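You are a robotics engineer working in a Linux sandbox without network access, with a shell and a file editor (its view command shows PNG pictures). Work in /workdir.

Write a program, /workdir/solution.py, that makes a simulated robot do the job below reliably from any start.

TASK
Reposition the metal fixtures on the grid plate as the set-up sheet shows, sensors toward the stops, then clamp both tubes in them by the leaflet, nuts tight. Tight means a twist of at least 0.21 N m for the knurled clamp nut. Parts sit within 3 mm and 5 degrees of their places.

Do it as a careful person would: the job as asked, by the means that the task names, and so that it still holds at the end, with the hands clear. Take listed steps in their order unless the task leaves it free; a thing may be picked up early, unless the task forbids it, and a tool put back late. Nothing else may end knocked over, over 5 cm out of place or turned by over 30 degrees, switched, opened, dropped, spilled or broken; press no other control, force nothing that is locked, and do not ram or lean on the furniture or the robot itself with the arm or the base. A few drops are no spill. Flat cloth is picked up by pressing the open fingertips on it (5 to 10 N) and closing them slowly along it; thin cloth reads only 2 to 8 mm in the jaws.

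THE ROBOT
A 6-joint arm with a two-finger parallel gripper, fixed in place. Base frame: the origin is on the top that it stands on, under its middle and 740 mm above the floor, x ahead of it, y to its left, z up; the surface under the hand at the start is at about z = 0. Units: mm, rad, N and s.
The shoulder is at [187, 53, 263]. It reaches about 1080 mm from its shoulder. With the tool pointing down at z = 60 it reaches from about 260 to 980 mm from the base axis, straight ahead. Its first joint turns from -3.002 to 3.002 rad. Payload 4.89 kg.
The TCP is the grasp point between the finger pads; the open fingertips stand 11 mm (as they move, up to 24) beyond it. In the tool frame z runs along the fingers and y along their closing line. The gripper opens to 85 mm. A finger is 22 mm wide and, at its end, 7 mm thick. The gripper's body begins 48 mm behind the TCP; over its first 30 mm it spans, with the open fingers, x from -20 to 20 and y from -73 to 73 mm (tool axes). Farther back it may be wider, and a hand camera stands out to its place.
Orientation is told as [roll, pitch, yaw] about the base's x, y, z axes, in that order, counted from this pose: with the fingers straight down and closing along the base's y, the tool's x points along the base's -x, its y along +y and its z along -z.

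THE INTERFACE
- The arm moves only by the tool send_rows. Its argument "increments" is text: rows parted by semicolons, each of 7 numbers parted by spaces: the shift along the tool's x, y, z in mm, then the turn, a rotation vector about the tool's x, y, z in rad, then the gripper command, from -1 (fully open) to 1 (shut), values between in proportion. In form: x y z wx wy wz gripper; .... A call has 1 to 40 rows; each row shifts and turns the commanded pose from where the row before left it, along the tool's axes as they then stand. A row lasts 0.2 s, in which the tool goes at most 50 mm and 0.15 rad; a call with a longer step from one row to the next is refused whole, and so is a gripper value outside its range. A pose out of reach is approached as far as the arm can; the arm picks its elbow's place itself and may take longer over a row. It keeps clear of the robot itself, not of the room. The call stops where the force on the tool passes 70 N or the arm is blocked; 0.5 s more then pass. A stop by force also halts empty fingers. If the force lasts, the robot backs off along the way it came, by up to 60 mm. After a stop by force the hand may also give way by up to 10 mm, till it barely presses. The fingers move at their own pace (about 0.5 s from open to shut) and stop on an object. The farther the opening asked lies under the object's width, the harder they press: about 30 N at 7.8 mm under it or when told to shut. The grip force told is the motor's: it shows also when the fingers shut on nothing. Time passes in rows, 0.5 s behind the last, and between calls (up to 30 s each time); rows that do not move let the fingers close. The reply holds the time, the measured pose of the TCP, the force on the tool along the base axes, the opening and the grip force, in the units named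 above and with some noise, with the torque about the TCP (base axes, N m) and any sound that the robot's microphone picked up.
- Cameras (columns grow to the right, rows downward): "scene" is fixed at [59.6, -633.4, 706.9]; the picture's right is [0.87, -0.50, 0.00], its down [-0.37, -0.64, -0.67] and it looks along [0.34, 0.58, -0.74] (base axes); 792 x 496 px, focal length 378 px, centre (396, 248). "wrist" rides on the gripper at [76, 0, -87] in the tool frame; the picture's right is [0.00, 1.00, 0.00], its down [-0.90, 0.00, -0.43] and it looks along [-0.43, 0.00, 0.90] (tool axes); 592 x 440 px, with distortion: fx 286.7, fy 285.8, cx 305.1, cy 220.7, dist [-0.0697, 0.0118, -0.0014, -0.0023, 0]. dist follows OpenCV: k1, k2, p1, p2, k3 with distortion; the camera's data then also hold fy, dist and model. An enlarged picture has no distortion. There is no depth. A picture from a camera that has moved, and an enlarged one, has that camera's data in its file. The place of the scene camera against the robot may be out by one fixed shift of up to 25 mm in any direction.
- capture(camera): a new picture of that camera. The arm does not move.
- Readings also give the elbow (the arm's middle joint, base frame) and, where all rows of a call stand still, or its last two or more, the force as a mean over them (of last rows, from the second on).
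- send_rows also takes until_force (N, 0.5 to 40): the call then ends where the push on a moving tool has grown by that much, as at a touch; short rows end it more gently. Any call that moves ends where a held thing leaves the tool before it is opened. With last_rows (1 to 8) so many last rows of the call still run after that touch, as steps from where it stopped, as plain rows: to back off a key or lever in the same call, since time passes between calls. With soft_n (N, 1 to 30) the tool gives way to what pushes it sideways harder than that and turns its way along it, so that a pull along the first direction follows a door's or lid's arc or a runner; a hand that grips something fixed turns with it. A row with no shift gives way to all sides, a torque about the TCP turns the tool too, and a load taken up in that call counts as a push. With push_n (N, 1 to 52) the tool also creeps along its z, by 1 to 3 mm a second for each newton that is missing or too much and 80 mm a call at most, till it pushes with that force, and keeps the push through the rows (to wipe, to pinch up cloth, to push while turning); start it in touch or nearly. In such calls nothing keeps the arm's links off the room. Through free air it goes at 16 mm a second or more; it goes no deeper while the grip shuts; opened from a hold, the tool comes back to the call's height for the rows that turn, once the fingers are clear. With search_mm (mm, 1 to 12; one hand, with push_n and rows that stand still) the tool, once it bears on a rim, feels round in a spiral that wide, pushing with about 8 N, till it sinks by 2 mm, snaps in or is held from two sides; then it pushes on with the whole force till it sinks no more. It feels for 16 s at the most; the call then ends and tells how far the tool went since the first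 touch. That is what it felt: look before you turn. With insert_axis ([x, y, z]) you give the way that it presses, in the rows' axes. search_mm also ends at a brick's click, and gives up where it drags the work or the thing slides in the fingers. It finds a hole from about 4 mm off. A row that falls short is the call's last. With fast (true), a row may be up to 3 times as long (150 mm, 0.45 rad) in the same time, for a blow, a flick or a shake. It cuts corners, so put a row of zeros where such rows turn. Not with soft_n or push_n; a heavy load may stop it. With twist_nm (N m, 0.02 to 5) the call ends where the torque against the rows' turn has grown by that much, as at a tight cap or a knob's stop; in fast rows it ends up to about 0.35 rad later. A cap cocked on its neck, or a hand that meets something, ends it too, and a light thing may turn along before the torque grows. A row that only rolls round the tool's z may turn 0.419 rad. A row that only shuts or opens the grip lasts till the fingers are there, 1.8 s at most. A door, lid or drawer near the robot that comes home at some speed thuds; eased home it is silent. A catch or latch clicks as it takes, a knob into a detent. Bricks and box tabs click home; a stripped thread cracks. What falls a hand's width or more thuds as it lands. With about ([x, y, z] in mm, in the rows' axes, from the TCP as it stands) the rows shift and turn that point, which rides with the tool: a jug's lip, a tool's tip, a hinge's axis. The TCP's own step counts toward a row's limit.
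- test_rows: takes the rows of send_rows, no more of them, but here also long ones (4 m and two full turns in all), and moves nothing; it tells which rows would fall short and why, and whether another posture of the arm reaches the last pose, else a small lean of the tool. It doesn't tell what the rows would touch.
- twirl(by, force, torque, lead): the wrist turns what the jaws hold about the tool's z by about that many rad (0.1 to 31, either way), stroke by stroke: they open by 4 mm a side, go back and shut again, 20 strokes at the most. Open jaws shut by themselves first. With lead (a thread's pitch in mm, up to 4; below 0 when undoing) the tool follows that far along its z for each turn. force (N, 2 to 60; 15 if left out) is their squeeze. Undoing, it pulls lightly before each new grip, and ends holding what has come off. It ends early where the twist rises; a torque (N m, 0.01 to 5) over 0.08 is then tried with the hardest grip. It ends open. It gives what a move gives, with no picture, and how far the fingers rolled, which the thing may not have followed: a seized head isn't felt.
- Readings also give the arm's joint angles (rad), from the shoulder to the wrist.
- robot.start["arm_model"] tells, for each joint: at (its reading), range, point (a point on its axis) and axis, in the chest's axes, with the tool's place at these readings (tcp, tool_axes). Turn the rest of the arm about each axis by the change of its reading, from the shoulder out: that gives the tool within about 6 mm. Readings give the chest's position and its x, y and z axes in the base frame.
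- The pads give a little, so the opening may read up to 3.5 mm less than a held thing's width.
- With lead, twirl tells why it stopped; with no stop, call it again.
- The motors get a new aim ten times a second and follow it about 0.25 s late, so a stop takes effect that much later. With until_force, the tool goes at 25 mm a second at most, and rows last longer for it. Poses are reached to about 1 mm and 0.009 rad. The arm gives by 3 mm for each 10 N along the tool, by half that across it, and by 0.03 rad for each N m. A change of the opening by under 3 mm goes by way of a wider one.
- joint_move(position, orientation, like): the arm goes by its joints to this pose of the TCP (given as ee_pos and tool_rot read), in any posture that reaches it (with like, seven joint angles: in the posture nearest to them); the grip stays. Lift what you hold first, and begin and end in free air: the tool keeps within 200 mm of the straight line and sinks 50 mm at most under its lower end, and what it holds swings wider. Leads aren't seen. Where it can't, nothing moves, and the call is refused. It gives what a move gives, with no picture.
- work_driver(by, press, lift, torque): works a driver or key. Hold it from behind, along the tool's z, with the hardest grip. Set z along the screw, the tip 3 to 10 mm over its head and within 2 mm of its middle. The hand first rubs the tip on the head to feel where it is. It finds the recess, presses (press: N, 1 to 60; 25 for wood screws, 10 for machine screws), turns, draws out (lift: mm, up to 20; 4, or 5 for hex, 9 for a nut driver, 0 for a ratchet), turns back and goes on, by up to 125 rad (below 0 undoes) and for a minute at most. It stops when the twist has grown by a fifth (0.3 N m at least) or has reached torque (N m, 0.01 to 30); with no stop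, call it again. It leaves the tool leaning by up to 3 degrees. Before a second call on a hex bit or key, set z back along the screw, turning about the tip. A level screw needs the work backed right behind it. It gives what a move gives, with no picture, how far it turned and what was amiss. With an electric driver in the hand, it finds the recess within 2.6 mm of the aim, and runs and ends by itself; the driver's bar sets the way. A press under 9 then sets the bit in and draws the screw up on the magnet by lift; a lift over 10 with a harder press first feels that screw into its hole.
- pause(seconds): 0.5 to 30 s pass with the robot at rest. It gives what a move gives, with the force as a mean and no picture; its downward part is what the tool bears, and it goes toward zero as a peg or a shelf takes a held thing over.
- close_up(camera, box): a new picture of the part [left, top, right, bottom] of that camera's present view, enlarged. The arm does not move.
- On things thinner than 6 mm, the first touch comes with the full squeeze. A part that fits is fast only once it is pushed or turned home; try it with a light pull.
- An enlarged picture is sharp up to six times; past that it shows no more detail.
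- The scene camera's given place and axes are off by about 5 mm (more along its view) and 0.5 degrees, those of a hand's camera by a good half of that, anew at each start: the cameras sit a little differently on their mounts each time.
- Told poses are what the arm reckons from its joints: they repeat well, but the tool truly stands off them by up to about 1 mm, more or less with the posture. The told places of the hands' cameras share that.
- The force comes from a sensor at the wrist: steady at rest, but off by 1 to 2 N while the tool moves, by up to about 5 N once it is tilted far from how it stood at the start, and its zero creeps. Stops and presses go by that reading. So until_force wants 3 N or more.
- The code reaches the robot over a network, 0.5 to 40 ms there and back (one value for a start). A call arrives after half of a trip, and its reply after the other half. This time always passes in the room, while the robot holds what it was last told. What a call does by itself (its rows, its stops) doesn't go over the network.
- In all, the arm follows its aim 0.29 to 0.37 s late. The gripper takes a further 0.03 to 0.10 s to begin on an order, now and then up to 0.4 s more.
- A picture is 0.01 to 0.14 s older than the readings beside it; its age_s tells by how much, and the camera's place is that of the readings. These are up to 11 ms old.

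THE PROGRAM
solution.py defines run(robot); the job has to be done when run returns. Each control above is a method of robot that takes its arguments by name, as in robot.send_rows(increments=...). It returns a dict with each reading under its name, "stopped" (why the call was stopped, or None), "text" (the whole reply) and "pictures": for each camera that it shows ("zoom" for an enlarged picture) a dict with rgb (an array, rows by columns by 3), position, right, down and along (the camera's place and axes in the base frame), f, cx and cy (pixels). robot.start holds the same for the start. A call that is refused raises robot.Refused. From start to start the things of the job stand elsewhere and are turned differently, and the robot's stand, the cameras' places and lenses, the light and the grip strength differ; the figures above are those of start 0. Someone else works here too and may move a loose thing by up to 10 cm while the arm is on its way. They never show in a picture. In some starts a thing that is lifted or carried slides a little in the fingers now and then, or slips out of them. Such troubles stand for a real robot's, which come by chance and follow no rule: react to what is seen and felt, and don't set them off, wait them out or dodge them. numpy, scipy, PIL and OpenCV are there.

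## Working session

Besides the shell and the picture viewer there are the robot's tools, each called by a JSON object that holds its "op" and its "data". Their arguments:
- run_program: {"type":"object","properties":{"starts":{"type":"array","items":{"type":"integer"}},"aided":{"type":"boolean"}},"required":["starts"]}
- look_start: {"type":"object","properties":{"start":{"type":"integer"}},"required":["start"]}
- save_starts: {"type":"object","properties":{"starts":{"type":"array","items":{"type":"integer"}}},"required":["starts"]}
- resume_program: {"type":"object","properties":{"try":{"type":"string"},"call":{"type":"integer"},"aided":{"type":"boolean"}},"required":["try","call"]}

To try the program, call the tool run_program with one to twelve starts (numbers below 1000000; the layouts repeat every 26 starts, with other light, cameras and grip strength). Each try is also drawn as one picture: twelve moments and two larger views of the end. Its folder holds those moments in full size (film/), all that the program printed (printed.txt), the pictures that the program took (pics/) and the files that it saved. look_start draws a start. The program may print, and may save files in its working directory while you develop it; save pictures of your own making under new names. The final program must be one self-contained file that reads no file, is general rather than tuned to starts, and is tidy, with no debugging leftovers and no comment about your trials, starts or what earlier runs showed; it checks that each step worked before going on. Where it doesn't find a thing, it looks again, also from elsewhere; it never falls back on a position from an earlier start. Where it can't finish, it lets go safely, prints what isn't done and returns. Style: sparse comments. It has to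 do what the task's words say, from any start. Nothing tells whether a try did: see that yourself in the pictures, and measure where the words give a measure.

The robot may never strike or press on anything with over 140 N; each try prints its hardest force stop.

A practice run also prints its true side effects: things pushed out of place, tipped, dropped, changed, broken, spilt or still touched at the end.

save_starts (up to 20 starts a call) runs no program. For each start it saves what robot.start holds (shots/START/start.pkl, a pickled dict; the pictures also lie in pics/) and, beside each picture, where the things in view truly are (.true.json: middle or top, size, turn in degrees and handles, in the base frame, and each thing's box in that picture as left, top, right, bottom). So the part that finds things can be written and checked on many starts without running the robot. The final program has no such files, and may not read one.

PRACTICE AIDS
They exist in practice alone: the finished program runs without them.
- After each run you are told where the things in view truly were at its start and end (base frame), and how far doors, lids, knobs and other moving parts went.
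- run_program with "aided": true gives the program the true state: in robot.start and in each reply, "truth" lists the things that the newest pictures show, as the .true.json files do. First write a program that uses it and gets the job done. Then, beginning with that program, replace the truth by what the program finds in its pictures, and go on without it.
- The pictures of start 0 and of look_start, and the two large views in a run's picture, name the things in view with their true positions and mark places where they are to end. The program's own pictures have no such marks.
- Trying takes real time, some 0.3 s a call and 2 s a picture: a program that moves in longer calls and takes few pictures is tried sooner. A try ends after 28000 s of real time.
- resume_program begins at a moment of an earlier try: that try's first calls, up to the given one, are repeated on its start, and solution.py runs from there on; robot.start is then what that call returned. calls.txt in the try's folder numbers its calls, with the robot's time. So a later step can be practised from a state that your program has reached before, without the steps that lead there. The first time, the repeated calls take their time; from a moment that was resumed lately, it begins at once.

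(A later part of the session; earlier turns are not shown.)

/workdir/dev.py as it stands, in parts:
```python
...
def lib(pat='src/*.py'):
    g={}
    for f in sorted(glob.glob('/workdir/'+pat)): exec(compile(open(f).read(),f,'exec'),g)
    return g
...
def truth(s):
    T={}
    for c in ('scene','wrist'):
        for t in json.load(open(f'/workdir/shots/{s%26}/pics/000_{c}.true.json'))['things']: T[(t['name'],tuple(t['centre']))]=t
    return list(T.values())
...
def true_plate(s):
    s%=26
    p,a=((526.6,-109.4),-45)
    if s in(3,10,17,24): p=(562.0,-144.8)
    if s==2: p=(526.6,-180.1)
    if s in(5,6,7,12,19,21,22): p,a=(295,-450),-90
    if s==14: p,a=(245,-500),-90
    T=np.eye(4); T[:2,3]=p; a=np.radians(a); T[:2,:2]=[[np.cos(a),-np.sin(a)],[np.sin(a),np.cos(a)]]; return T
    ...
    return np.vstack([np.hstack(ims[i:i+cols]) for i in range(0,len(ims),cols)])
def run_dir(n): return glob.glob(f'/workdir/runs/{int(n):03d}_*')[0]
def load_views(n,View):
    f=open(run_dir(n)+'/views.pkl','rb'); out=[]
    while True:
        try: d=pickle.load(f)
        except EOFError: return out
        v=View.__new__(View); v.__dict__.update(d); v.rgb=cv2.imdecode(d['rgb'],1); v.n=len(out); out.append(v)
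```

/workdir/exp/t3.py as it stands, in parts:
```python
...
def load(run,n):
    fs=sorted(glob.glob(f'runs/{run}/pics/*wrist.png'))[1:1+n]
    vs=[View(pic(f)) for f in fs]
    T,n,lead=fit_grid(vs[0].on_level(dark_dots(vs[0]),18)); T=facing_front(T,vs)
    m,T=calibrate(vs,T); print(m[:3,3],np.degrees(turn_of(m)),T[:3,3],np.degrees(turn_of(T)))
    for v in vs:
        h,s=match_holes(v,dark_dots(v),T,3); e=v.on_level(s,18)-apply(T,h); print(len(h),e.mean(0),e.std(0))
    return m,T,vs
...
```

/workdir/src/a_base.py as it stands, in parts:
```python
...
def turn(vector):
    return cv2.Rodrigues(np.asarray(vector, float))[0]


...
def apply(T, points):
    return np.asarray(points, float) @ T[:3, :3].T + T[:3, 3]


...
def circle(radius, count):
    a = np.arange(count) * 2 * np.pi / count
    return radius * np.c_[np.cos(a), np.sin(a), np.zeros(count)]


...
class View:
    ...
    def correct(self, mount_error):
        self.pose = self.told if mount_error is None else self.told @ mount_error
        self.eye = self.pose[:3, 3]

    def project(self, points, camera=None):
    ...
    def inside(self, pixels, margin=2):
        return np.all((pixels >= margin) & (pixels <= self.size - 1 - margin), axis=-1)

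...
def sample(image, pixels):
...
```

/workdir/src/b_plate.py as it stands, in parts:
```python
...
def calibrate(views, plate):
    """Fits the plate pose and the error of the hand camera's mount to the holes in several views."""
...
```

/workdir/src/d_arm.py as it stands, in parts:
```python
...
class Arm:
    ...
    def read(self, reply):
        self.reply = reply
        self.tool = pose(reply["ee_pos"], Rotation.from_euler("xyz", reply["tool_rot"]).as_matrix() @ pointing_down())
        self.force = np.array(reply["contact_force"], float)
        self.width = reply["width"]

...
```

{"op": "run_program", "data": {"starts": [1,2,3,4,5,10,12,17,19,20,22,25]}}

```text
start 1: the program ran to its end; ended at 58 s after 45 calls; force stops 0; side effects: none; picture: runs/008_start1/film.png
truly, at the start (base frame, mm): vee fixture middle [385.0, 4.0, 30.0], turned -135.0 degrees; vee fixture middle [640.0, -251.0, 30.0], turned -135.0 degrees; vee fixture middle [442.0, 60.0, 30.0], turned -135.0 degrees; vee fixture middle [696.0, -194.0, 30.0], turned -135.0 degrees; end stop middle [541.0, 111.0, 10.0], turned 45.0 degrees; end stop middle [708.0, -54.0, 10.0], turned 43.0 degrees; sensor post middle [394.0, -232.0, 38.0], turned 147.0 degrees; sensor post middle [589.0, -420.0, 38.0], turned 128.0 degrees; cut tube middle [277.0, 168.0, 31.0], turned 45.0 degrees; cut tube middle [317.0, 136.0, 31.0], turned 45.0 degrees; clamp strap middle [820.0, -304.0, 10.0], turned -99.0 degrees; thick washer middle [539.0, -373.0, 4.0], turned 114.0 degrees; clamp strap middle [485.0, -478.0, 10.0], turned 169.0 degrees; thick washer middle [729.0, -265.0, 4.0], turned 101.0 degrees; knurled clamp nut middle [678.0, -451.0, 10.0], turned 71.0 degrees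; knurled clamp nut middle [732.0, -397.0, 10.0], turned 24.0 degrees
truly, at the end (base frame, mm): vee fixture middle [385.0, 4.0, 30.0], turned -135.0 degrees; vee fixture middle [640.0, -251.0, 30.0], turned -135.0 degrees; vee fixture middle [442.0, 60.0, 30.0], turned -135.0 degrees; vee fixture middle [696.0, -194.0, 30.0], turned -135.0 degrees; end stop middle [541.0, 111.0, 10.0], turned 45.0 degrees; end stop middle [708.0, -54.0, 10.0], turned 43.0 degrees; sensor post middle [394.0, -232.0, 38.0], turned 147.0 degrees; sensor post middle [589.0, -420.0, 38.0], turned 128.0 degrees; cut tube middle [277.0, 168.0, 31.0], turned 45.0 degrees; cut tube middle [317.0, 136.0, 31.0], turned 45.0 degrees; clamp strap middle [820.0, -304.0, 10.0], turned -99.0 degrees; thick washer middle [539.0, -373.0, 4.0], turned 114.0 degrees; clamp strap middle [485.0, -478.0, 10.0], turned 169.0 degrees; thick washer middle [729.0, -265.0, 4.0], turned 101.0 degrees; knurled clamp nut middle [732.0, -397.0, 10.0], turned 24.0 degrees; leaflet middle [909.0, -71.0, 133.0], turned -47.0 degrees

start 2: the program ran to its end; ended at 55 s after 45 calls; force stops 0; side effects: none; picture: runs/008_start2/film.png
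truly, at the start (base frame, mm): vee fixture middle [385.0, -67.0, 30.0], turned -135.0 degrees; vee fixture middle [640.0, -322.0, 30.0], turned -135.0 degrees; vee fixture middle [442.0, -11.0, 30.0], turned -135.0 degrees; vee fixture middle [697.0, -265.0, 30.0], turned -135.0 degrees; end stop middle [551.0, 30.0, 10.0], turned -135.0 degrees; end stop middle [725.0, -237.0, 43.0], turned -135.0 degrees; sensor post middle [393.0, -299.0, 38.0], turned -148.0 degrees; sensor post middle [660.0, -658.0, 38.0], turned -176.0 degrees; cut tube middle [277.0, 98.0, 31.0], turned 45.0 degrees; cut tube middle [387.0, 31.0, 19.0], turned 46.0 degrees; clamp strap middle [773.0, -314.0, 10.0], turned 137.0 degrees; thick washer middle [702.0, -534.0, 4.0], turned -129.0 degrees; clamp strap middle [827.0, -398.0, 10.0], turned 56.0 degrees; thick washer middle [570.0, -546.0, 4.0], turned 133.0 degrees; knurled clamp nut middle [607.0, -476.0, 10.0], turned -52.0 degrees; knurled clamp nut middle [755.0, -449.0, 10.0], turned 16.0 degrees
truly, at the end (base frame, mm): vee fixture middle [385.0, -67.0, 30.0], turned -135.0 degrees; vee fixture middle [640.0, -322.0, 30.0], turned -135.0 degrees; vee fixture middle [442.0, -11.0, 30.0], turned -135.0 degrees; vee fixture middle [697.0, -265.0, 30.0], turned -135.0 degrees; end stop middle [551.0, 30.0, 10.0], turned -135.0 degrees; end stop middle [725.0, -237.0, 43.0], turned -135.0 degrees; sensor post middle [393.0, -299.0, 38.0], turned -148.0 degrees; sensor post middle [660.0, -658.0, 38.0], turned -176.0 degrees; cut tube middle [277.0, 98.0, 31.0], turned 45.0 degrees; cut tube middle [387.0, 31.0, 19.0], turned 46.0 degrees; clamp strap middle [773.0, -314.0, 10.0], turned 137.0 degrees; thick washer middle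 [702.0, -534.0, 4.0], turned -129.0 degrees; clamp strap middle [827.0, -398.0, 10.0], turned 56.0 degrees; thick washer middle [570.0, -546.0, 4.0], turned 133.0 degrees; knurled clamp nut middle [607.0, -476.0, 10.0], turned -52.0 degrees; knurled clamp nut middle [755.0, -449.0, 10.0], turned 16.0 degrees

start 3: the program ran to its end; ended at 57 s after 45 calls; force stops 0; side effects: none; picture: runs/008_start3/film.png
truly, at the start (base frame, mm): vee fixture middle [421.0, -32.0, 30.0], turned -135.0 degrees; vee fixture middle [675.0, -286.0, 30.0], turned -135.0 degrees; vee fixture middle [537.0, 92.0, 25.0], turned 23.0 degrees; vee fixture middle [732.0, -230.0, 30.0], turned -135.0 degrees; end stop middle [506.0, 53.0, 43.0], turned -135.0 degrees; end stop middle [760.0, -202.0, 43.0], turned -135.0 degrees; sensor post middle [474.0, -363.0, 38.0], turned -9.0 degrees; sensor post middle [825.0, -537.0, 38.0], turned 130.0 degrees; cut tube middle [313.0, 133.0, 31.0], turned 45.0 degrees; cut tube middle [353.0, 101.0, 31.0], turned 45.0 degrees; clamp strap middle [838.0, -312.0, 10.0], turned -40.0 degrees; thick washer middle [563.0, -458.0, 4.0], turned 122.0 degrees; clamp strap middle [938.0, -400.0, 10.0], turned 91.0 degrees; thick washer middle [757.0, -429.0, 4.0], turned 155.0 degrees; knurled clamp nut middle [570.0, -400.0, 10.0], turned 41.0 degrees; knurled clamp nut middle [581.0, -511.0, 10.0], turned 140.0 degrees
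truly, at the end (base frame, mm): vee fixture middle [421.0, -32.0, 30.0], turned -135.0 degrees; vee fixture middle [675.0, -286.0, 30.0], turned -135.0 degrees; vee fixture middle [537.0, 92.0, 25.0], turned 23.0 degrees; vee fixture middle [732.0, -230.0, 30.0], turned -135.0 degrees; end stop middle [506.0, 53.0, 43.0], turned -135.0 degrees; end stop middle [760.0, -202.0, 43.0], turned -135.0 degrees; sensor post middle [474.0, -363.0, 38.0], turned -9.0 degrees; sensor post middle [825.0, -537.0, 38.0], turned 130.0 degrees; cut tube middle [313.0, 133.0, 31.0], turned 45.0 degrees; cut tube middle [353.0, 101.0, 31.0], turned 45.0 degrees; clamp strap middle [838.0, -312.0, 10.0], turned -40.0 degrees; thick washer middle [563.0, -458.0, 4.0], turned 122.0 degrees; clamp strap middle [938.0, -400.0, 10.0], turned 91.0 degrees; thick washer middle [757.0, -429.0, 4.0], turned 155.0 degrees; knurled clamp nut middle [570.0, -400.0, 10.0], turned 41.0 degrees; knurled clamp nut middle [581.0, -511.0, 10.0], turned 140.0 degrees

start 4: the program ran to its end; ended at 52 s after 45 calls; force stops 0; side effects: none; picture: runs/008_start4/film.png
truly, at the start (base frame, mm): vee fixture middle [385.0, 4.0, 30.0], turned -135.0 degrees; vee fixture middle [640.0, -251.0, 30.0], turned -135.0 degrees; vee fixture middle [442.0, 60.0, 30.0], turned -135.0 degrees; vee fixture middle [696.0, -194.0, 30.0], turned -135.0 degrees; end stop middle [470.0, 88.0, 43.0], turned -135.0 degrees; end stop middle [725.0, -166.0, 43.0], turned -135.0 degrees; sensor post middle [275.0, -220.0, 38.0], turned 150.0 degrees; sensor post middle [361.0, -185.0, 15.0], turned -1.0 degrees; cut tube middle [277.0, 168.0, 31.0], turned 45.0 degrees; cut tube middle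 [317.0, 136.0, 31.0], turned 45.0 degrees; clamp strap middle [793.0, -386.0, 10.0], turned -70.0 degrees; clamp strap middle [503.0, -385.0, 10.0], turned 77.0 degrees; thick washer middle [825.0, -230.0, 4.0], turned 83.0 degrees; knurled clamp nut middle [735.0, -304.0, 10.0], turned -84.0 degrees; knurled clamp nut middle [675.0, -410.0, 10.0], turned -151.0 degrees
truly, at the end (base frame, mm): vee fixture middle [385.0, 4.0, 30.0], turned -135.0 degrees; vee fixture middle [640.0, -251.0, 30.0], turned -135.0 degrees; vee fixture middle [442.0, 60.0, 30.0], turned -135.0 degrees; vee fixture middle [696.0, -194.0, 30.0], turned -135.0 degrees; end stop middle [470.0, 88.0, 43.0], turned -135.0 degrees; end stop middle [725.0, -166.0, 43.0], turned -135.0 degrees; sensor post middle [275.0, -220.0, 38.0], turned 150.0 degrees; sensor post middle [361.0, -185.0, 15.0], turned -1.0 degrees; cut tube middle [277.0, 168.0, 31.0], turned 45.0 degrees; cut tube middle [317.0, 136.0, 31.0], turned 45.0 degrees; clamp strap middle [793.0, -386.0, 10.0], turned -70.0 degrees; thick washer middle [745.0, -118.0, 4.0], turned -92.0 degrees; clamp strap middle [503.0, -385.0, 10.0], turned 77.0 degrees; thick washer middle [825.0, -230.0, 4.0], turned 83.0 degrees; knurled clamp nut middle [735.0, -304.0, 10.0], turned -84.0 degrees; knurled clamp nut middle [675.0, -410.0, 10.0], turned -151.0 degrees

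start 5: the program ran to its end; ended at 58 s after 45 calls; force stops 0; side effects: none; picture: runs/008_start5/film.png
truly, at the start (base frame, mm): vee fixture middle [275.0, -270.0, 30.0], turned -180.0 degrees; vee fixture middle [275.0, -630.0, 30.0], turned -180.0 degrees; vee fixture middle [439.0, -243.0, 25.0], turned 2.0 degrees; vee fixture middle [355.0, -630.0, 30.0], turned -180.0 degrees; end stop middle [395.0, -270.0, 43.0], turned -180.0 degrees; end stop middle [456.0, -619.0, 10.0], turned 97.0 degrees; sensor post middle [299.0, -194.0, 38.0], turned -95.0 degrees; sensor post middle [270.0, -810.0, 38.0], turned 104.0 degrees; cut tube middle [315.0, -77.0, 31.0], turned 0.0 degrees; cut tube middle [321.0, -128.0, 31.0], turned 0.0 degrees; clamp strap middle [385.0, -758.0, 10.0], turned -90.0 degrees; thick washer middle [203.0, -802.0, 4.0], turned 118.0 degrees; clamp strap middle [421.0, -916.0, 10.0], turned 28.0 degrees; thick washer middle [321.0, -715.0, 4.0], turned -117.0 degrees; knurled clamp nut middle [68.0, -627.0, 10.0], turned -80.0 degrees; knurled clamp nut middle [104.0, -703.0, 10.0], turned 154.0 degrees
truly, at the end (base frame, mm): vee fixture middle [275.0, -270.0, 30.0], turned -180.0 degrees; vee fixture middle [275.0, -630.0, 30.0], turned -180.0 degrees; vee fixture middle [439.0, -243.0, 25.0], turned 2.0 degrees; vee fixture middle [355.0, -630.0, 30.0], turned -180.0 degrees; end stop middle [395.0, -270.0, 43.0], turned -180.0 degrees; end stop middle [456.0, -619.0, 10.0], turned 97.0 degrees; sensor post middle [299.0, -194.0, 38.0], turned -95.0 degrees; sensor post middle [270.0, -810.0, 38.0], turned 104.0 degrees; cut tube middle [315.0, -77.0, 31.0], turned 0.0 degrees; cut tube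 middle [321.0, -128.0, 31.0], turned 0.0 degrees; clamp strap middle [385.0, -758.0, 10.0], turned -90.0 degrees; thick washer middle [203.0, -802.0, 4.0], turned 118.0 degrees; clamp strap middle [421.0, -916.0, 10.0], turned 28.0 degrees; thick washer middle [321.0, -715.0, 4.0], turned -117.0 degrees; knurled clamp nut middle [68.0, -627.0, 10.0], turned -80.0 degrees; knurled clamp nut middle [104.0, -703.0, 10.0], turned 154.0 degrees

start 10: the program ran to its end; ended at 58 s after 45 calls; force stops 0; side effects: none; picture: runs/008_start10/film.png
truly, at the start (base frame, mm): vee fixture middle [421.0, -32.0, 30.0], turned -135.0 degrees; vee fixture middle [675.0, -286.0, 30.0], turned -135.0 degrees; vee fixture middle [477.0, 25.0, 30.0], turned -135.0 degrees; vee fixture middle [732.0, -230.0, 30.0], turned -135.0 degrees; end stop middle [506.0, 53.0, 43.0], turned -135.0 degrees; end stop middle [760.0, -202.0, 43.0], turned -135.0 degrees; sensor post middle [301.0, -224.0, 38.0], turned 21.0 degrees; sensor post middle [473.0, -304.0, 38.0], turned -176.0 degrees; cut tube middle [239.0, 202.0, 15.0], turned -62.0 degrees; cut tube middle [353.0, 101.0, 31.0], turned 45.0 degrees; clamp strap middle [808.0, -359.0, 10.0], turned -48.0 degrees; thick washer middle [701.0, -464.0, 4.0], turned 175.0 degrees; clamp strap middle [682.0, -415.0, 10.0], turned 140.0 degrees; thick washer middle [956.0, -384.0, 4.0], turned 25.0 degrees; knurled clamp nut middle [572.0, -484.0, 10.0], turned 171.0 degrees; knurled clamp nut middle [653.0, -553.0, 10.0], turned -166.0 degrees
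truly, at the end (base frame, mm): vee fixture middle [421.0, -32.0, 30.0], turned -135.0 degrees; vee fixture middle [675.0, -286.0, 30.0], turned -135.0 degrees; vee fixture middle [477.0, 25.0, 30.0], turned -135.0 degrees; vee fixture middle [732.0, -230.0, 30.0], turned -135.0 degrees; end stop middle [506.0, 53.0, 43.0], turned -135.0 degrees; end stop middle [760.0, -202.0, 43.0], turned -135.0 degrees; sensor post middle [301.0, -224.0, 38.0], turned 21.0 degrees; sensor post middle [473.0, -304.0, 38.0], turned -176.0 degrees; cut tube middle [239.0, 202.0, 15.0], turned -62.0 degrees; cut tube middle [353.0, 101.0, 31.0], turned 45.0 degrees; clamp strap middle [808.0, -359.0, 10.0], turned -48.0 degrees; thick washer middle [701.0, -464.0, 4.0], turned 175.0 degrees; clamp strap middle [682.0, -415.0, 10.0], turned 140.0 degrees; thick washer middle [956.0, -384.0, 4.0], turned 25.0 degrees; knurled clamp nut middle [572.0, -484.0, 10.0], turned 171.0 degrees; knurled clamp nut middle [653.0, -553.0, 10.0], turned -166.0 degrees

start 12: the program ran to its end; ended at 57 s after 45 calls; force stops 0; side effects: none; picture: runs/008_start12/film.png
truly, at the start (base frame, mm): vee fixture middle [275.0, -270.0, 30.0], turned -180.0 degrees; vee fixture middle [275.0, -630.0, 30.0], turned -180.0 degrees; vee fixture middle [355.0, -270.0, 30.0], turned -180.0 degrees; vee fixture middle [355.0, -630.0, 30.0], turned -180.0 degrees; end stop middle [461.0, -291.0, 10.0], turned -1.0 degrees; end stop middle [395.0, -630.0, 43.0], turned -180.0 degrees; sensor post middle [148.0, -318.0, 38.0], turned 3.0 degrees; sensor post middle [67.0, -441.0, 38.0], turned -55.0 degrees; cut tube middle [315.0, -77.0, 31.0], turned 0.0 degrees; cut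 tube middle [340.0, -181.0, 12.0], turned -166.0 degrees; clamp strap middle [320.0, -753.0, 10.0], turned 69.0 degrees; thick washer middle [131.0, -575.0, 4.0], turned -75.0 degrees; clamp strap middle [379.0, -859.0, 10.0], turned -145.0 degrees; thick washer middle [97.0, -712.0, 4.0], turned 79.0 degrees; knurled clamp nut middle [212.0, -740.0, 10.0], turned -32.0 degrees; knurled clamp nut middle [34.0, -720.0, 10.0], turned 36.0 degrees
truly, at the end (base frame, mm): vee fixture middle [275.0, -270.0, 30.0], turned -180.0 degrees; vee fixture middle [275.0, -630.0, 30.0], turned -180.0 degrees; vee fixture middle [355.0, -270.0, 30.0], turned -180.0 degrees; vee fixture middle [355.0, -630.0, 30.0], turned -180.0 degrees; end stop middle [461.0, -291.0, 10.0], turned -1.0 degrees; end stop middle [395.0, -630.0, 43.0], turned -180.0 degrees; sensor post middle [148.0, -318.0, 38.0], turned 3.0 degrees; sensor post middle [67.0, -441.0, 38.0], turned -55.0 degrees; cut tube middle [315.0, -77.0, 31.0], turned 0.0 degrees; cut tube middle [340.0, -181.0, 12.0], turned -166.0 degrees; clamp strap middle [320.0, -753.0, 10.0], turned 69.0 degrees; thick washer middle [131.0, -575.0, 4.0], turned -75.0 degrees; clamp strap middle [379.0, -859.0, 10.0], turned -145.0 degrees; thick washer middle [97.0, -712.0, 4.0], turned 79.0 degrees; knurled clamp nut middle [212.0, -740.0, 10.0], turned -32.0 degrees; knurled clamp nut middle [34.0, -720.0, 10.0], turned 36.0 degrees

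start 17: the program ran to its end; ended at 62 s after 45 calls; force stops 0; side effects: none; picture: runs/008_start17/film.png
truly, at the start (base frame, mm): vee fixture middle [421.0, -32.0, 30.0], turned -135.0 degrees; vee fixture middle [675.0, -286.0, 30.0], turned -135.0 degrees; vee fixture middle [477.0, 25.0, 30.0], turned -135.0 degrees; vee fixture middle [732.0, -230.0, 30.0], turned -135.0 degrees; end stop middle [506.0, 53.0, 43.0], turned -135.0 degrees; end stop middle [760.0, -202.0, 43.0], turned -135.0 degrees; sensor post middle [405.0, 77.0, 17.0], turned -77.0 degrees; sensor post middle [769.0, -348.0, 38.0], turned 81.0 degrees; cut tube middle [313.0, 133.0, 31.0], turned 45.0 degrees; cut tube middle [353.0, 101.0, 31.0], turned 45.0 degrees; clamp strap middle [758.0, -140.0, 10.0], turned -133.0 degrees; thick washer middle [723.0, -451.0, 4.0], turned 30.0 degrees; clamp strap middle [883.0, -437.0, 10.0], turned 128.0 degrees; thick washer middle [551.0, -443.0, 4.0], turned 118.0 degrees; knurled clamp nut middle [599.0, -493.0, 10.0], turned 138.0 degrees; knurled clamp nut middle [749.0, -564.0, 10.0], turned -72.0 degrees
truly, at the end (base frame, mm): vee fixture middle [421.0, -32.0, 30.0], turned -135.0 degrees; vee fixture middle [675.0, -286.0, 30.0], turned -135.0 degrees; vee fixture middle [477.0, 25.0, 30.0], turned -135.0 degrees; vee fixture middle [732.0, -230.0, 30.0], turned -135.0 degrees; end stop middle [506.0, 53.0, 43.0], turned -135.0 degrees; end stop middle [760.0, -202.0, 43.0], turned -135.0 degrees; sensor post middle [405.0, 77.0, 17.0], turned -77.0 degrees; sensor post middle [769.0, -348.0, 38.0], turned 81.0 degrees; cut tube middle [313.0, 133.0, 31.0], turned 45.0 degrees; cut tube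 middle [353.0, 101.0, 31.0], turned 45.0 degrees; clamp strap middle [758.0, -140.0, 10.0], turned -133.0 degrees; thick washer middle [723.0, -451.0, 4.0], turned 30.0 degrees; thick washer middle [551.0, -443.0, 4.0], turned 118.0 degrees; knurled clamp nut middle [599.0, -493.0, 10.0], turned 138.0 degrees; knurled clamp nut middle [749.0, -564.0, 10.0], turned -72.0 degrees; set-up sheet middle [571.0, 225.0, 133.0], turned -48.0 degrees

start 19: the program ran to its end; ended at 56 s after 45 calls; force stops 0; side effects: none; picture: runs/008_start19/film.png
truly, at the start (base frame, mm): vee fixture middle [275.0, -270.0, 30.0], turned -180.0 degrees; vee fixture middle [275.0, -630.0, 30.0], turned -180.0 degrees; vee fixture middle [355.0, -270.0, 30.0], turned -180.0 degrees; vee fixture middle [355.0, -630.0, 30.0], turned -180.0 degrees; end stop middle [395.0, -270.0, 43.0], turned -180.0 degrees; end stop middle [461.0, -529.0, 10.0], turned 0.0 degrees; sensor post middle [127.0, -518.0, 19.0], turned 169.0 degrees; sensor post middle [47.0, -573.0, 38.0], turned -56.0 degrees; cut tube middle [320.0, 15.0, 16.0], turned -73.0 degrees; cut tube middle [321.0, -128.0, 31.0], turned 0.0 degrees; clamp strap middle [121.0, -853.0, 10.0], turned -49.0 degrees; thick washer middle [250.0, -699.0, 4.0], turned -122.0 degrees; clamp strap middle [379.0, -865.0, 10.0], turned 149.0 degrees; thick washer middle [352.0, -764.0, 4.0], turned 119.0 degrees; knurled clamp nut middle [149.0, -763.0, 10.0], turned -68.0 degrees; knurled clamp nut middle [271.0, -785.0, 10.0], turned -53.0 degrees
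truly, at the end (base frame, mm): vee fixture middle [275.0, -270.0, 30.0], turned -180.0 degrees; vee fixture middle [275.0, -630.0, 30.0], turned -180.0 degrees; vee fixture middle [355.0, -270.0, 30.0], turned -180.0 degrees; vee fixture middle [355.0, -630.0, 30.0], turned -180.0 degrees; end stop middle [395.0, -270.0, 43.0], turned -180.0 degrees; end stop middle [461.0, -529.0, 10.0], turned 0.0 degrees; sensor post middle [127.0, -518.0, 19.0], turned 169.0 degrees; sensor post middle [47.0, -573.0, 38.0], turned -56.0 degrees; cut tube middle [320.0, 15.0, 16.0], turned -73.0 degrees; cut tube middle [321.0, -128.0, 31.0], turned 0.0 degrees; clamp strap middle [121.0, -853.0, 10.0], turned -49.0 degrees; thick washer middle [250.0, -699.0, 4.0], turned -122.0 degrees; clamp strap middle [379.0, -865.0, 10.0], turned 149.0 degrees; thick washer middle [352.0, -764.0, 4.0], turned 119.0 degrees; knurled clamp nut middle [149.0, -763.0, 10.0], turned -68.0 degrees; knurled clamp nut middle [271.0, -785.0, 10.0], turned -53.0 degrees

start 20: the program ran to its end; ended at 56 s after 45 calls; force stops 0; side effects: none; picture: runs/008_start20/film.png
truly, at the start (base frame, mm): vee fixture middle [385.0, 4.0, 30.0], turned -135.0 degrees; vee fixture middle [640.0, -251.0, 30.0], turned -135.0 degrees; vee fixture middle [442.0, 60.0, 30.0], turned -135.0 degrees; vee fixture middle [696.0, -194.0, 30.0], turned -135.0 degrees; end stop middle [470.0, 88.0, 43.0], turned -135.0 degrees; end stop middle [725.0, -166.0, 43.0], turned -135.0 degrees; sensor post middle [342.0, 61.0, 38.0], turned 139.0 degrees; sensor post middle [389.0, -177.0, 38.0], turned -156.0 degrees; cut tube middle [214.0, 238.0, 15.0], turned 107.0 degrees; cut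 tube middle [317.0, 136.0, 31.0], turned 45.0 degrees; clamp strap middle [469.0, -351.0, 10.0], turned 100.0 degrees; thick washer middle [832.0, -402.0, 4.0], turned -51.0 degrees; clamp strap middle [815.0, -303.0, 10.0], turned -83.0 degrees; thick washer middle [614.0, -450.0, 4.0], turned -49.0 degrees; knurled clamp nut middle [564.0, -417.0, 10.0], turned -6.0 degrees; knurled clamp nut middle [658.0, -540.0, 10.0], turned -162.0 degrees
truly, at the end (base frame, mm): vee fixture middle [385.0, 4.0, 30.0], turned -135.0 degrees; vee fixture middle [640.0, -251.0, 30.0], turned -135.0 degrees; vee fixture middle [442.0, 60.0, 30.0], turned -135.0 degrees; vee fixture middle [696.0, -194.0, 30.0], turned -135.0 degrees; end stop middle [470.0, 88.0, 43.0], turned -135.0 degrees; end stop middle [725.0, -166.0, 43.0], turned -135.0 degrees; sensor post middle [342.0, 61.0, 38.0], turned 139.0 degrees; sensor post middle [389.0, -177.0, 38.0], turned -156.0 degrees; cut tube middle [214.0, 238.0, 15.0], turned 107.0 degrees; cut tube middle [317.0, 136.0, 31.0], turned 45.0 degrees; clamp strap middle [469.0, -351.0, 10.0], turned 100.0 degrees; thick washer middle [832.0, -402.0, 4.0], turned -51.0 degrees; clamp strap middle [815.0, -303.0, 10.0], turned -83.0 degrees; thick washer middle [614.0, -450.0, 4.0], turned -49.0 degrees; knurled clamp nut middle [564.0, -417.0, 10.0], turned -6.0 degrees; knurled clamp nut middle [658.0, -540.0, 10.0], turned -162.0 degrees

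start 22: the program ran to its end; ended at 57 s after 45 calls; force stops 0; side effects: none; picture: runs/008_start22/film.png
truly, at the start (base frame, mm): vee fixture middle [275.0, -270.0, 30.0], turned -180.0 degrees; vee fixture middle [275.0, -630.0, 30.0], turned -180.0 degrees; vee fixture middle [355.0, -270.0, 30.0], turned -180.0 degrees; vee fixture middle [355.0, -630.0, 30.0], turned -180.0 degrees; end stop middle [395.0, -270.0, 43.0], turned -180.0 degrees; end stop middle [395.0, -630.0, 43.0], turned -180.0 degrees; sensor post middle [242.0, -192.0, 38.0], turned -99.0 degrees; sensor post middle [56.0, -396.0, 38.0], turned 113.0 degrees; cut tube middle [315.0, -77.0, 31.0], turned 0.0 degrees; cut tube middle [321.0, -128.0, 31.0], turned 0.0 degrees; clamp strap middle [262.0, -885.0, 10.0], turned -20.0 degrees; thick washer middle [296.0, -736.0, 4.0], turned 60.0 degrees; clamp strap middle [355.0, -841.0, 10.0], turned 163.0 degrees; thick washer middle [154.0, -750.0, 4.0], turned -143.0 degrees; knurled clamp nut middle [108.0, -565.0, 10.0], turned 178.0 degrees; knurled clamp nut middle [58.0, -770.0, 10.0], turned -56.0 degrees
truly, at the end (base frame, mm): vee fixture middle [275.0, -270.0, 30.0], turned -180.0 degrees; vee fixture middle [275.0, -630.0, 30.0], turned -180.0 degrees; vee fixture middle [355.0, -270.0, 30.0], turned -180.0 degrees; vee fixture middle [355.0, -630.0, 30.0], turned -180.0 degrees; end stop middle [395.0, -270.0, 43.0], turned -180.0 degrees; end stop middle [395.0, -630.0, 43.0], turned -180.0 degrees; sensor post middle [242.0, -192.0, 38.0], turned -99.0 degrees; sensor post middle [56.0, -396.0, 38.0], turned 113.0 degrees; cut tube middle [315.0, -77.0, 31.0], turned 0.0 degrees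; cut tube middle [321.0, -128.0, 31.0], turned 0.0 degrees; clamp strap middle [262.0, -885.0, 10.0], turned -20.0 degrees; thick washer middle [296.0, -736.0, 4.0], turned 60.0 degrees; clamp strap middle [355.0, -841.0, 10.0], turned 163.0 degrees; thick washer middle [154.0, -750.0, 4.0], turned -143.0 degrees; knurled clamp nut middle [108.0, -565.0, 10.0], turned 178.0 degrees; knurled clamp nut middle [58.0, -770.0, 10.0], turned -56.0 degrees

start 25: the program ran to its end; ended at 58 s after 45 calls; force stops 0; side effects: none; picture: runs/008_start25/film.png
truly, at the start (base frame, mm): vee fixture middle [385.0, 4.0, 30.0], turned -135.0 degrees; vee fixture middle [640.0, -251.0, 30.0], turned -135.0 degrees; vee fixture middle [502.0, 145.0, 10.0], turned -116.0 degrees; vee fixture middle [696.0, -194.0, 30.0], turned -135.0 degrees; end stop middle [470.0, 88.0, 43.0], turned -135.0 degrees; end stop middle [725.0, -166.0, 43.0], turned -135.0 degrees; sensor post middle [481.0, -295.0, 15.0], turned 115.0 degrees; sensor post middle [808.0, -362.0, 38.0], turned -16.0 degrees; cut tube middle [277.0, 168.0, 31.0], turned 45.0 degrees; cut tube middle [317.0, 136.0, 31.0], turned 45.0 degrees; clamp strap middle [776.0, -256.0, 10.0], turned -1.0 degrees; thick washer middle [435.0, -313.0, 4.0], turned -105.0 degrees; clamp strap middle [930.0, -344.0, 10.0], turned -133.0 degrees; thick washer middle [750.0, -121.0, 4.0], turned 142.0 degrees; knurled clamp nut middle [682.0, -365.0, 10.0], turned 4.0 degrees; knurled clamp nut middle [560.0, -383.0, 10.0], turned -154.0 degrees
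truly, at the end (base frame, mm): vee fixture middle [385.0, 4.0, 30.0], turned -135.0 degrees; vee fixture middle [640.0, -251.0, 30.0], turned -135.0 degrees; vee fixture middle [502.0, 145.0, 10.0], turned -116.0 degrees; vee fixture middle [696.0, -194.0, 30.0], turned -135.0 degrees; end stop middle [470.0, 88.0, 43.0], turned -135.0 degrees; end stop middle [725.0, -166.0, 43.0], turned -135.0 degrees; sensor post middle [481.0, -295.0, 15.0], turned 115.0 degrees; sensor post middle [808.0, -362.0, 38.0], turned -16.0 degrees; cut tube middle [277.0, 168.0, 31.0], turned 45.0 degrees; cut tube middle [317.0, 136.0, 31.0], turned 45.0 degrees; clamp strap middle [776.0, -256.0, 10.0], turned -1.0 degrees; thick washer middle [435.0, -313.0, 4.0], turned -105.0 degrees; clamp strap middle [930.0, -344.0, 10.0], turned -133.0 degrees; thick washer middle [750.0, -121.0, 4.0], turned 142.0 degrees; knurled clamp nut middle [560.0, -383.0, 10.0], turned -154.0 degrees; leaflet middle [883.0, -72.0, 133.0], turned -45.0 degrees
```

```bash
cd /workdir; for d in runs/00[89]* runs/01*; do echo $d $(grep plate $d/log.txt | tail -1) $(grep -c VIEW $d/log.txt) $(grep -c 'out of reach' $d/log.txt); done
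```

```text
runs/008_start1 55 plate [ 526.46 -110.47 0. ] [ 0. 0. -45.02] [-1.55 -2.01 -1.46] 15 0
runs/008_start10 71 plate [ 563.28 -145.7 0. ] [ 0. 0. -45.01] [ 5.9 -1.24 5.43] 15 0
runs/008_start12 67 plate [ 295.38 -450.54 0. ] [ 0. 0. -89.96] [1.42 1.04 1.09] 15 0
runs/008_start17 53 plate [ 563.45 -144.84 0. ] [ 0. 0. 135.04] [-1.67 -2.23 -1.9 ] 15 0
runs/008_start19 55 plate [ 296.11 -449.48 0. ] [ -0. -0. -90.] [-0.06 0.9 1.1 ] 15 0
runs/008_start2 61 plate [ 526.68 -179.48 0. ] [ 0. 0. -44.99] [-1.37 0.52 2.22] 15 0
runs/008_start20 53 plate [ 525.66 -110. 0. ] [ 0. 0. -44.99] [0.51 2.55 0.99] 15 0
runs/008_start22 52 plate [ 295.86 -449.64 0. ] [ 0. 0. -89.95] [-2.4 -1.17 -3.65] 15 0
runs/008_start25 48 plate [ 527.83 -110.5 0. ] [ 0. 0. -44.99] [0.62 1.93 2.43] 15 0
runs/008_start3 54 plate [ 562.52 -144.48 0. ] [ 0. 0. -44.99] [-0.56 0.37 2.62] 15 0
runs/008_start4 64 plate [ 528.3 -109.43 0. ] [ 0. 0. -45.02] [-0.33 -0.33 3.34] 15 0
runs/008_start5 48 plate [ 296.66 -451.17 0. ] [ 0. 0. -89.96] [-0.11 -0.53 5.53] 15 0
runs/01*grep: runs/01*/log.txt: No such file or directory
grep: runs/01*/log.txt: No such file or directory
grep: runs/01*/log.txt: No such file or directory
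```

```bash
cd /workdir && cat > sub.py <<'E'
def sub(f,a,b,n=1):
    s=open(f).read(); assert a in s,(f,a); assert n==0 or s.count(a)==n,(f,a,s.count(a)); open(f,'w').write(s.replace(a,b))
E
./py - <<'E'
from sub import sub
sub('dev.py',"def run_dir(n): return glob.glob(f'/workdir/runs/{int(n):03d}_*')[0]","def run_dir(n):\n    a=str(n).split('_'); return glob.glob(f'/workdir/runs/{int(a[0]):03d}_'+('start'+a[1] if len(a)>1 else '*'))[0]")
E
cat > exp/t8.py <<'E'
from dev import *
globals().update(lib())
S=[1,2,3,4,5,10,12,17,19,20,22,25]
def data(s):
    f=f'tmp/data{s}.pkl'; vs=load_views(f'8_{s}',View)
    if not os.path.exists(f): pickle.dump(calibrate(vs,true_plate(s)),open(f,'wb'))
    m,P=pickle.load(open(f,'rb'))
    for v in vs: v.correct(m)
    return vs,P
if __name__=='__main__':
  R={}
  for s in S:
    vs,P=data(s); pts={'plate':apply(P,[[x,y,18] for x in(-140,-100,0,100,140) for y in(-80,-40,40,80)]),'table':apply(P,[[x,y,0] for x in range(-200,500,50) for y in(-310,-300)]+[[-275,y,0] for y in(-40,0,40)])}
    for t in truth(s):
        c=np.array(t['centre']); c[2]=t['foot_top_z'][1]; Rz=turn(Z*np.radians(t['yaw'])); n=t['name']
        if t['tilt']: continue
        q={'knurled clamp nut':circle(10,8),'thick washer':circle(8,8),'clamp strap':np.array([[0,y,0] for y in(-50,-20,20,50)]),'vee fixture':np.array([[0,y,0] for y in(-21,-8,8,21)]),'cut tube':np.array([[x,y,-3] for x in(-80,0,80) for y in (-6,0,6)])}.get(n,circle(5,4))
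        pts[n]=np.vstack([pts.get(n,np.zeros((0,3))),c+q@Rz.T])
    C={}
    for v in vs[4:13]:
        im=cv2.GaussianBlur(v.rgb.astype(np.float32),(0,0),1)
        for n,p in pts.items():
            uv=v.project(p); C.setdefault(n,[]).append(sample(im,uv)[v.inside(uv)])
    w=np.median(np.vstack(C['plate']),0); print(s,w,np.median(np.vstack(C['table']),0),[int(np.median(c[:,1])) for c in C['table'] if len(c)])
    for n in C: R.setdefault(n,[]).append(np.log((np.vstack(C[n])+4)/(w+4)))
  for n in R:
    L=np.vstack(R[n]); f=np.c_[L[:,0]-L[:,1],L[:,2]-L[:,1],L[:,1]]
    print(n.ljust(18),*[np.percentile(f[:,k],[1,10,50,90,99]) for k in range(3)])
E
./py exp/t8.py
```

```text
1 [89.16 93.91 94.01] [ 80.49 102.59  93.34] [78, 75, 64, 116, 101, 107, 102]
2 [ 93.38 101.24 107.59] [ 85.07 109.59 106.86] [60, 62, 57, 107, 116, 111, 105]
3 [125.2  121.65 115.31] [120.97 141.75 120.69] [90, 93, 89, 148, 146, 141, 120]
4 [134.66 132.96 122.96] [123.   146.98 123.01] [92, 95, 87, 148, 148, 148, 135]
5 [91.81 92.44 90.8 ] [ 86.46 105.2   93.87] [54, 74, 57, 109, 103, 112, 93]
10 [99.99 95.35 87.49] [ 90.75 104.59  85.54] [88, 75, 62, 119, 112, 100, 100]
12 [131.26 122.57 109.05] [117.9 130.8 106.5] [68, 68, 116, 130, 136, 134, 107]
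17 [110.35 114.52 114.29] [ 98.07 123.28 113.41] [128, 123, 125, 113, 79, 90, 91]
19 [107.8  105.8  104.67] [100.03 120.63 107.08] [85, 82, 79, 125, 129, 117, 103]
20 [100.34 100.84  99.56] [ 94.24 113.37 101.61] [64, 55, 52, 125, 122, 111, 108]
22 [98.07 90.87 83.45] [ 89.67 100.85  83.64] [50, 53, 56, 102, 104, 101, 77]
25 [107.59  98.44  87.08] [ 93.66 104.14  83.15] [68, 73, 74, 107, 103, 106, 106]
plate              [-0.03 -0.02 -0.    0.01  0.06] [-0.02 -0.01  0.    0.02  0.04] [-0.24 -0.11  0.    0.37  0.74]
table              [-0.48 -0.2  -0.18 -0.16 -0.1 ] [-0.12 -0.11 -0.1  -0.08  0.22] [-0.63 -0.3   0.09  0.19  0.22]
vee fixture        [-0.05 -0.03  0.01  0.04  0.07] [-0.05 -0.    0.02  0.04  0.08] [-1.61 -1.39 -0.94 -0.67 -0.08]
sensor post        [-1.03 -0.96 -0.78 -0.32 -0.05] [-0.08  0.21  0.38  0.4   0.41] [-0.55 -0.2  -0.08  0.08  0.28]
cut tube           [-0.34 -0.03 -0.01  0.    0.02] [-0.03 -0.01  0.01  0.03  0.16] [-0.24 -0.08  0.1   0.53  0.84]
clamp strap        [-0.01  0.01  0.03  0.04  0.05] [-0.29 -0.27 -0.25 -0.24 -0.21] [-0.27 -0.19 -0.04  0.2   0.83]
thick washer       [-0.04 -0.02 -0.    0.01  0.04] [-0.04 -0.01  0.01  0.02  0.05] [-0.11 -0.06  0.07  0.51  0.86]
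knurled clamp nut  [0.46 0.82 1.27 1.43 1.51] [-0.14 -0.09 -0.05 -0.01  0.01] [-1.01 -0.9  -0.69 -0.21  0.26]
end stop           [0.61 0.66 0.68 0.69 0.71] [-0.81 -0.77 -0.73 -0.68 -0.62] [-0.21 -0.17 -0.08  0.    0.1 ]
```

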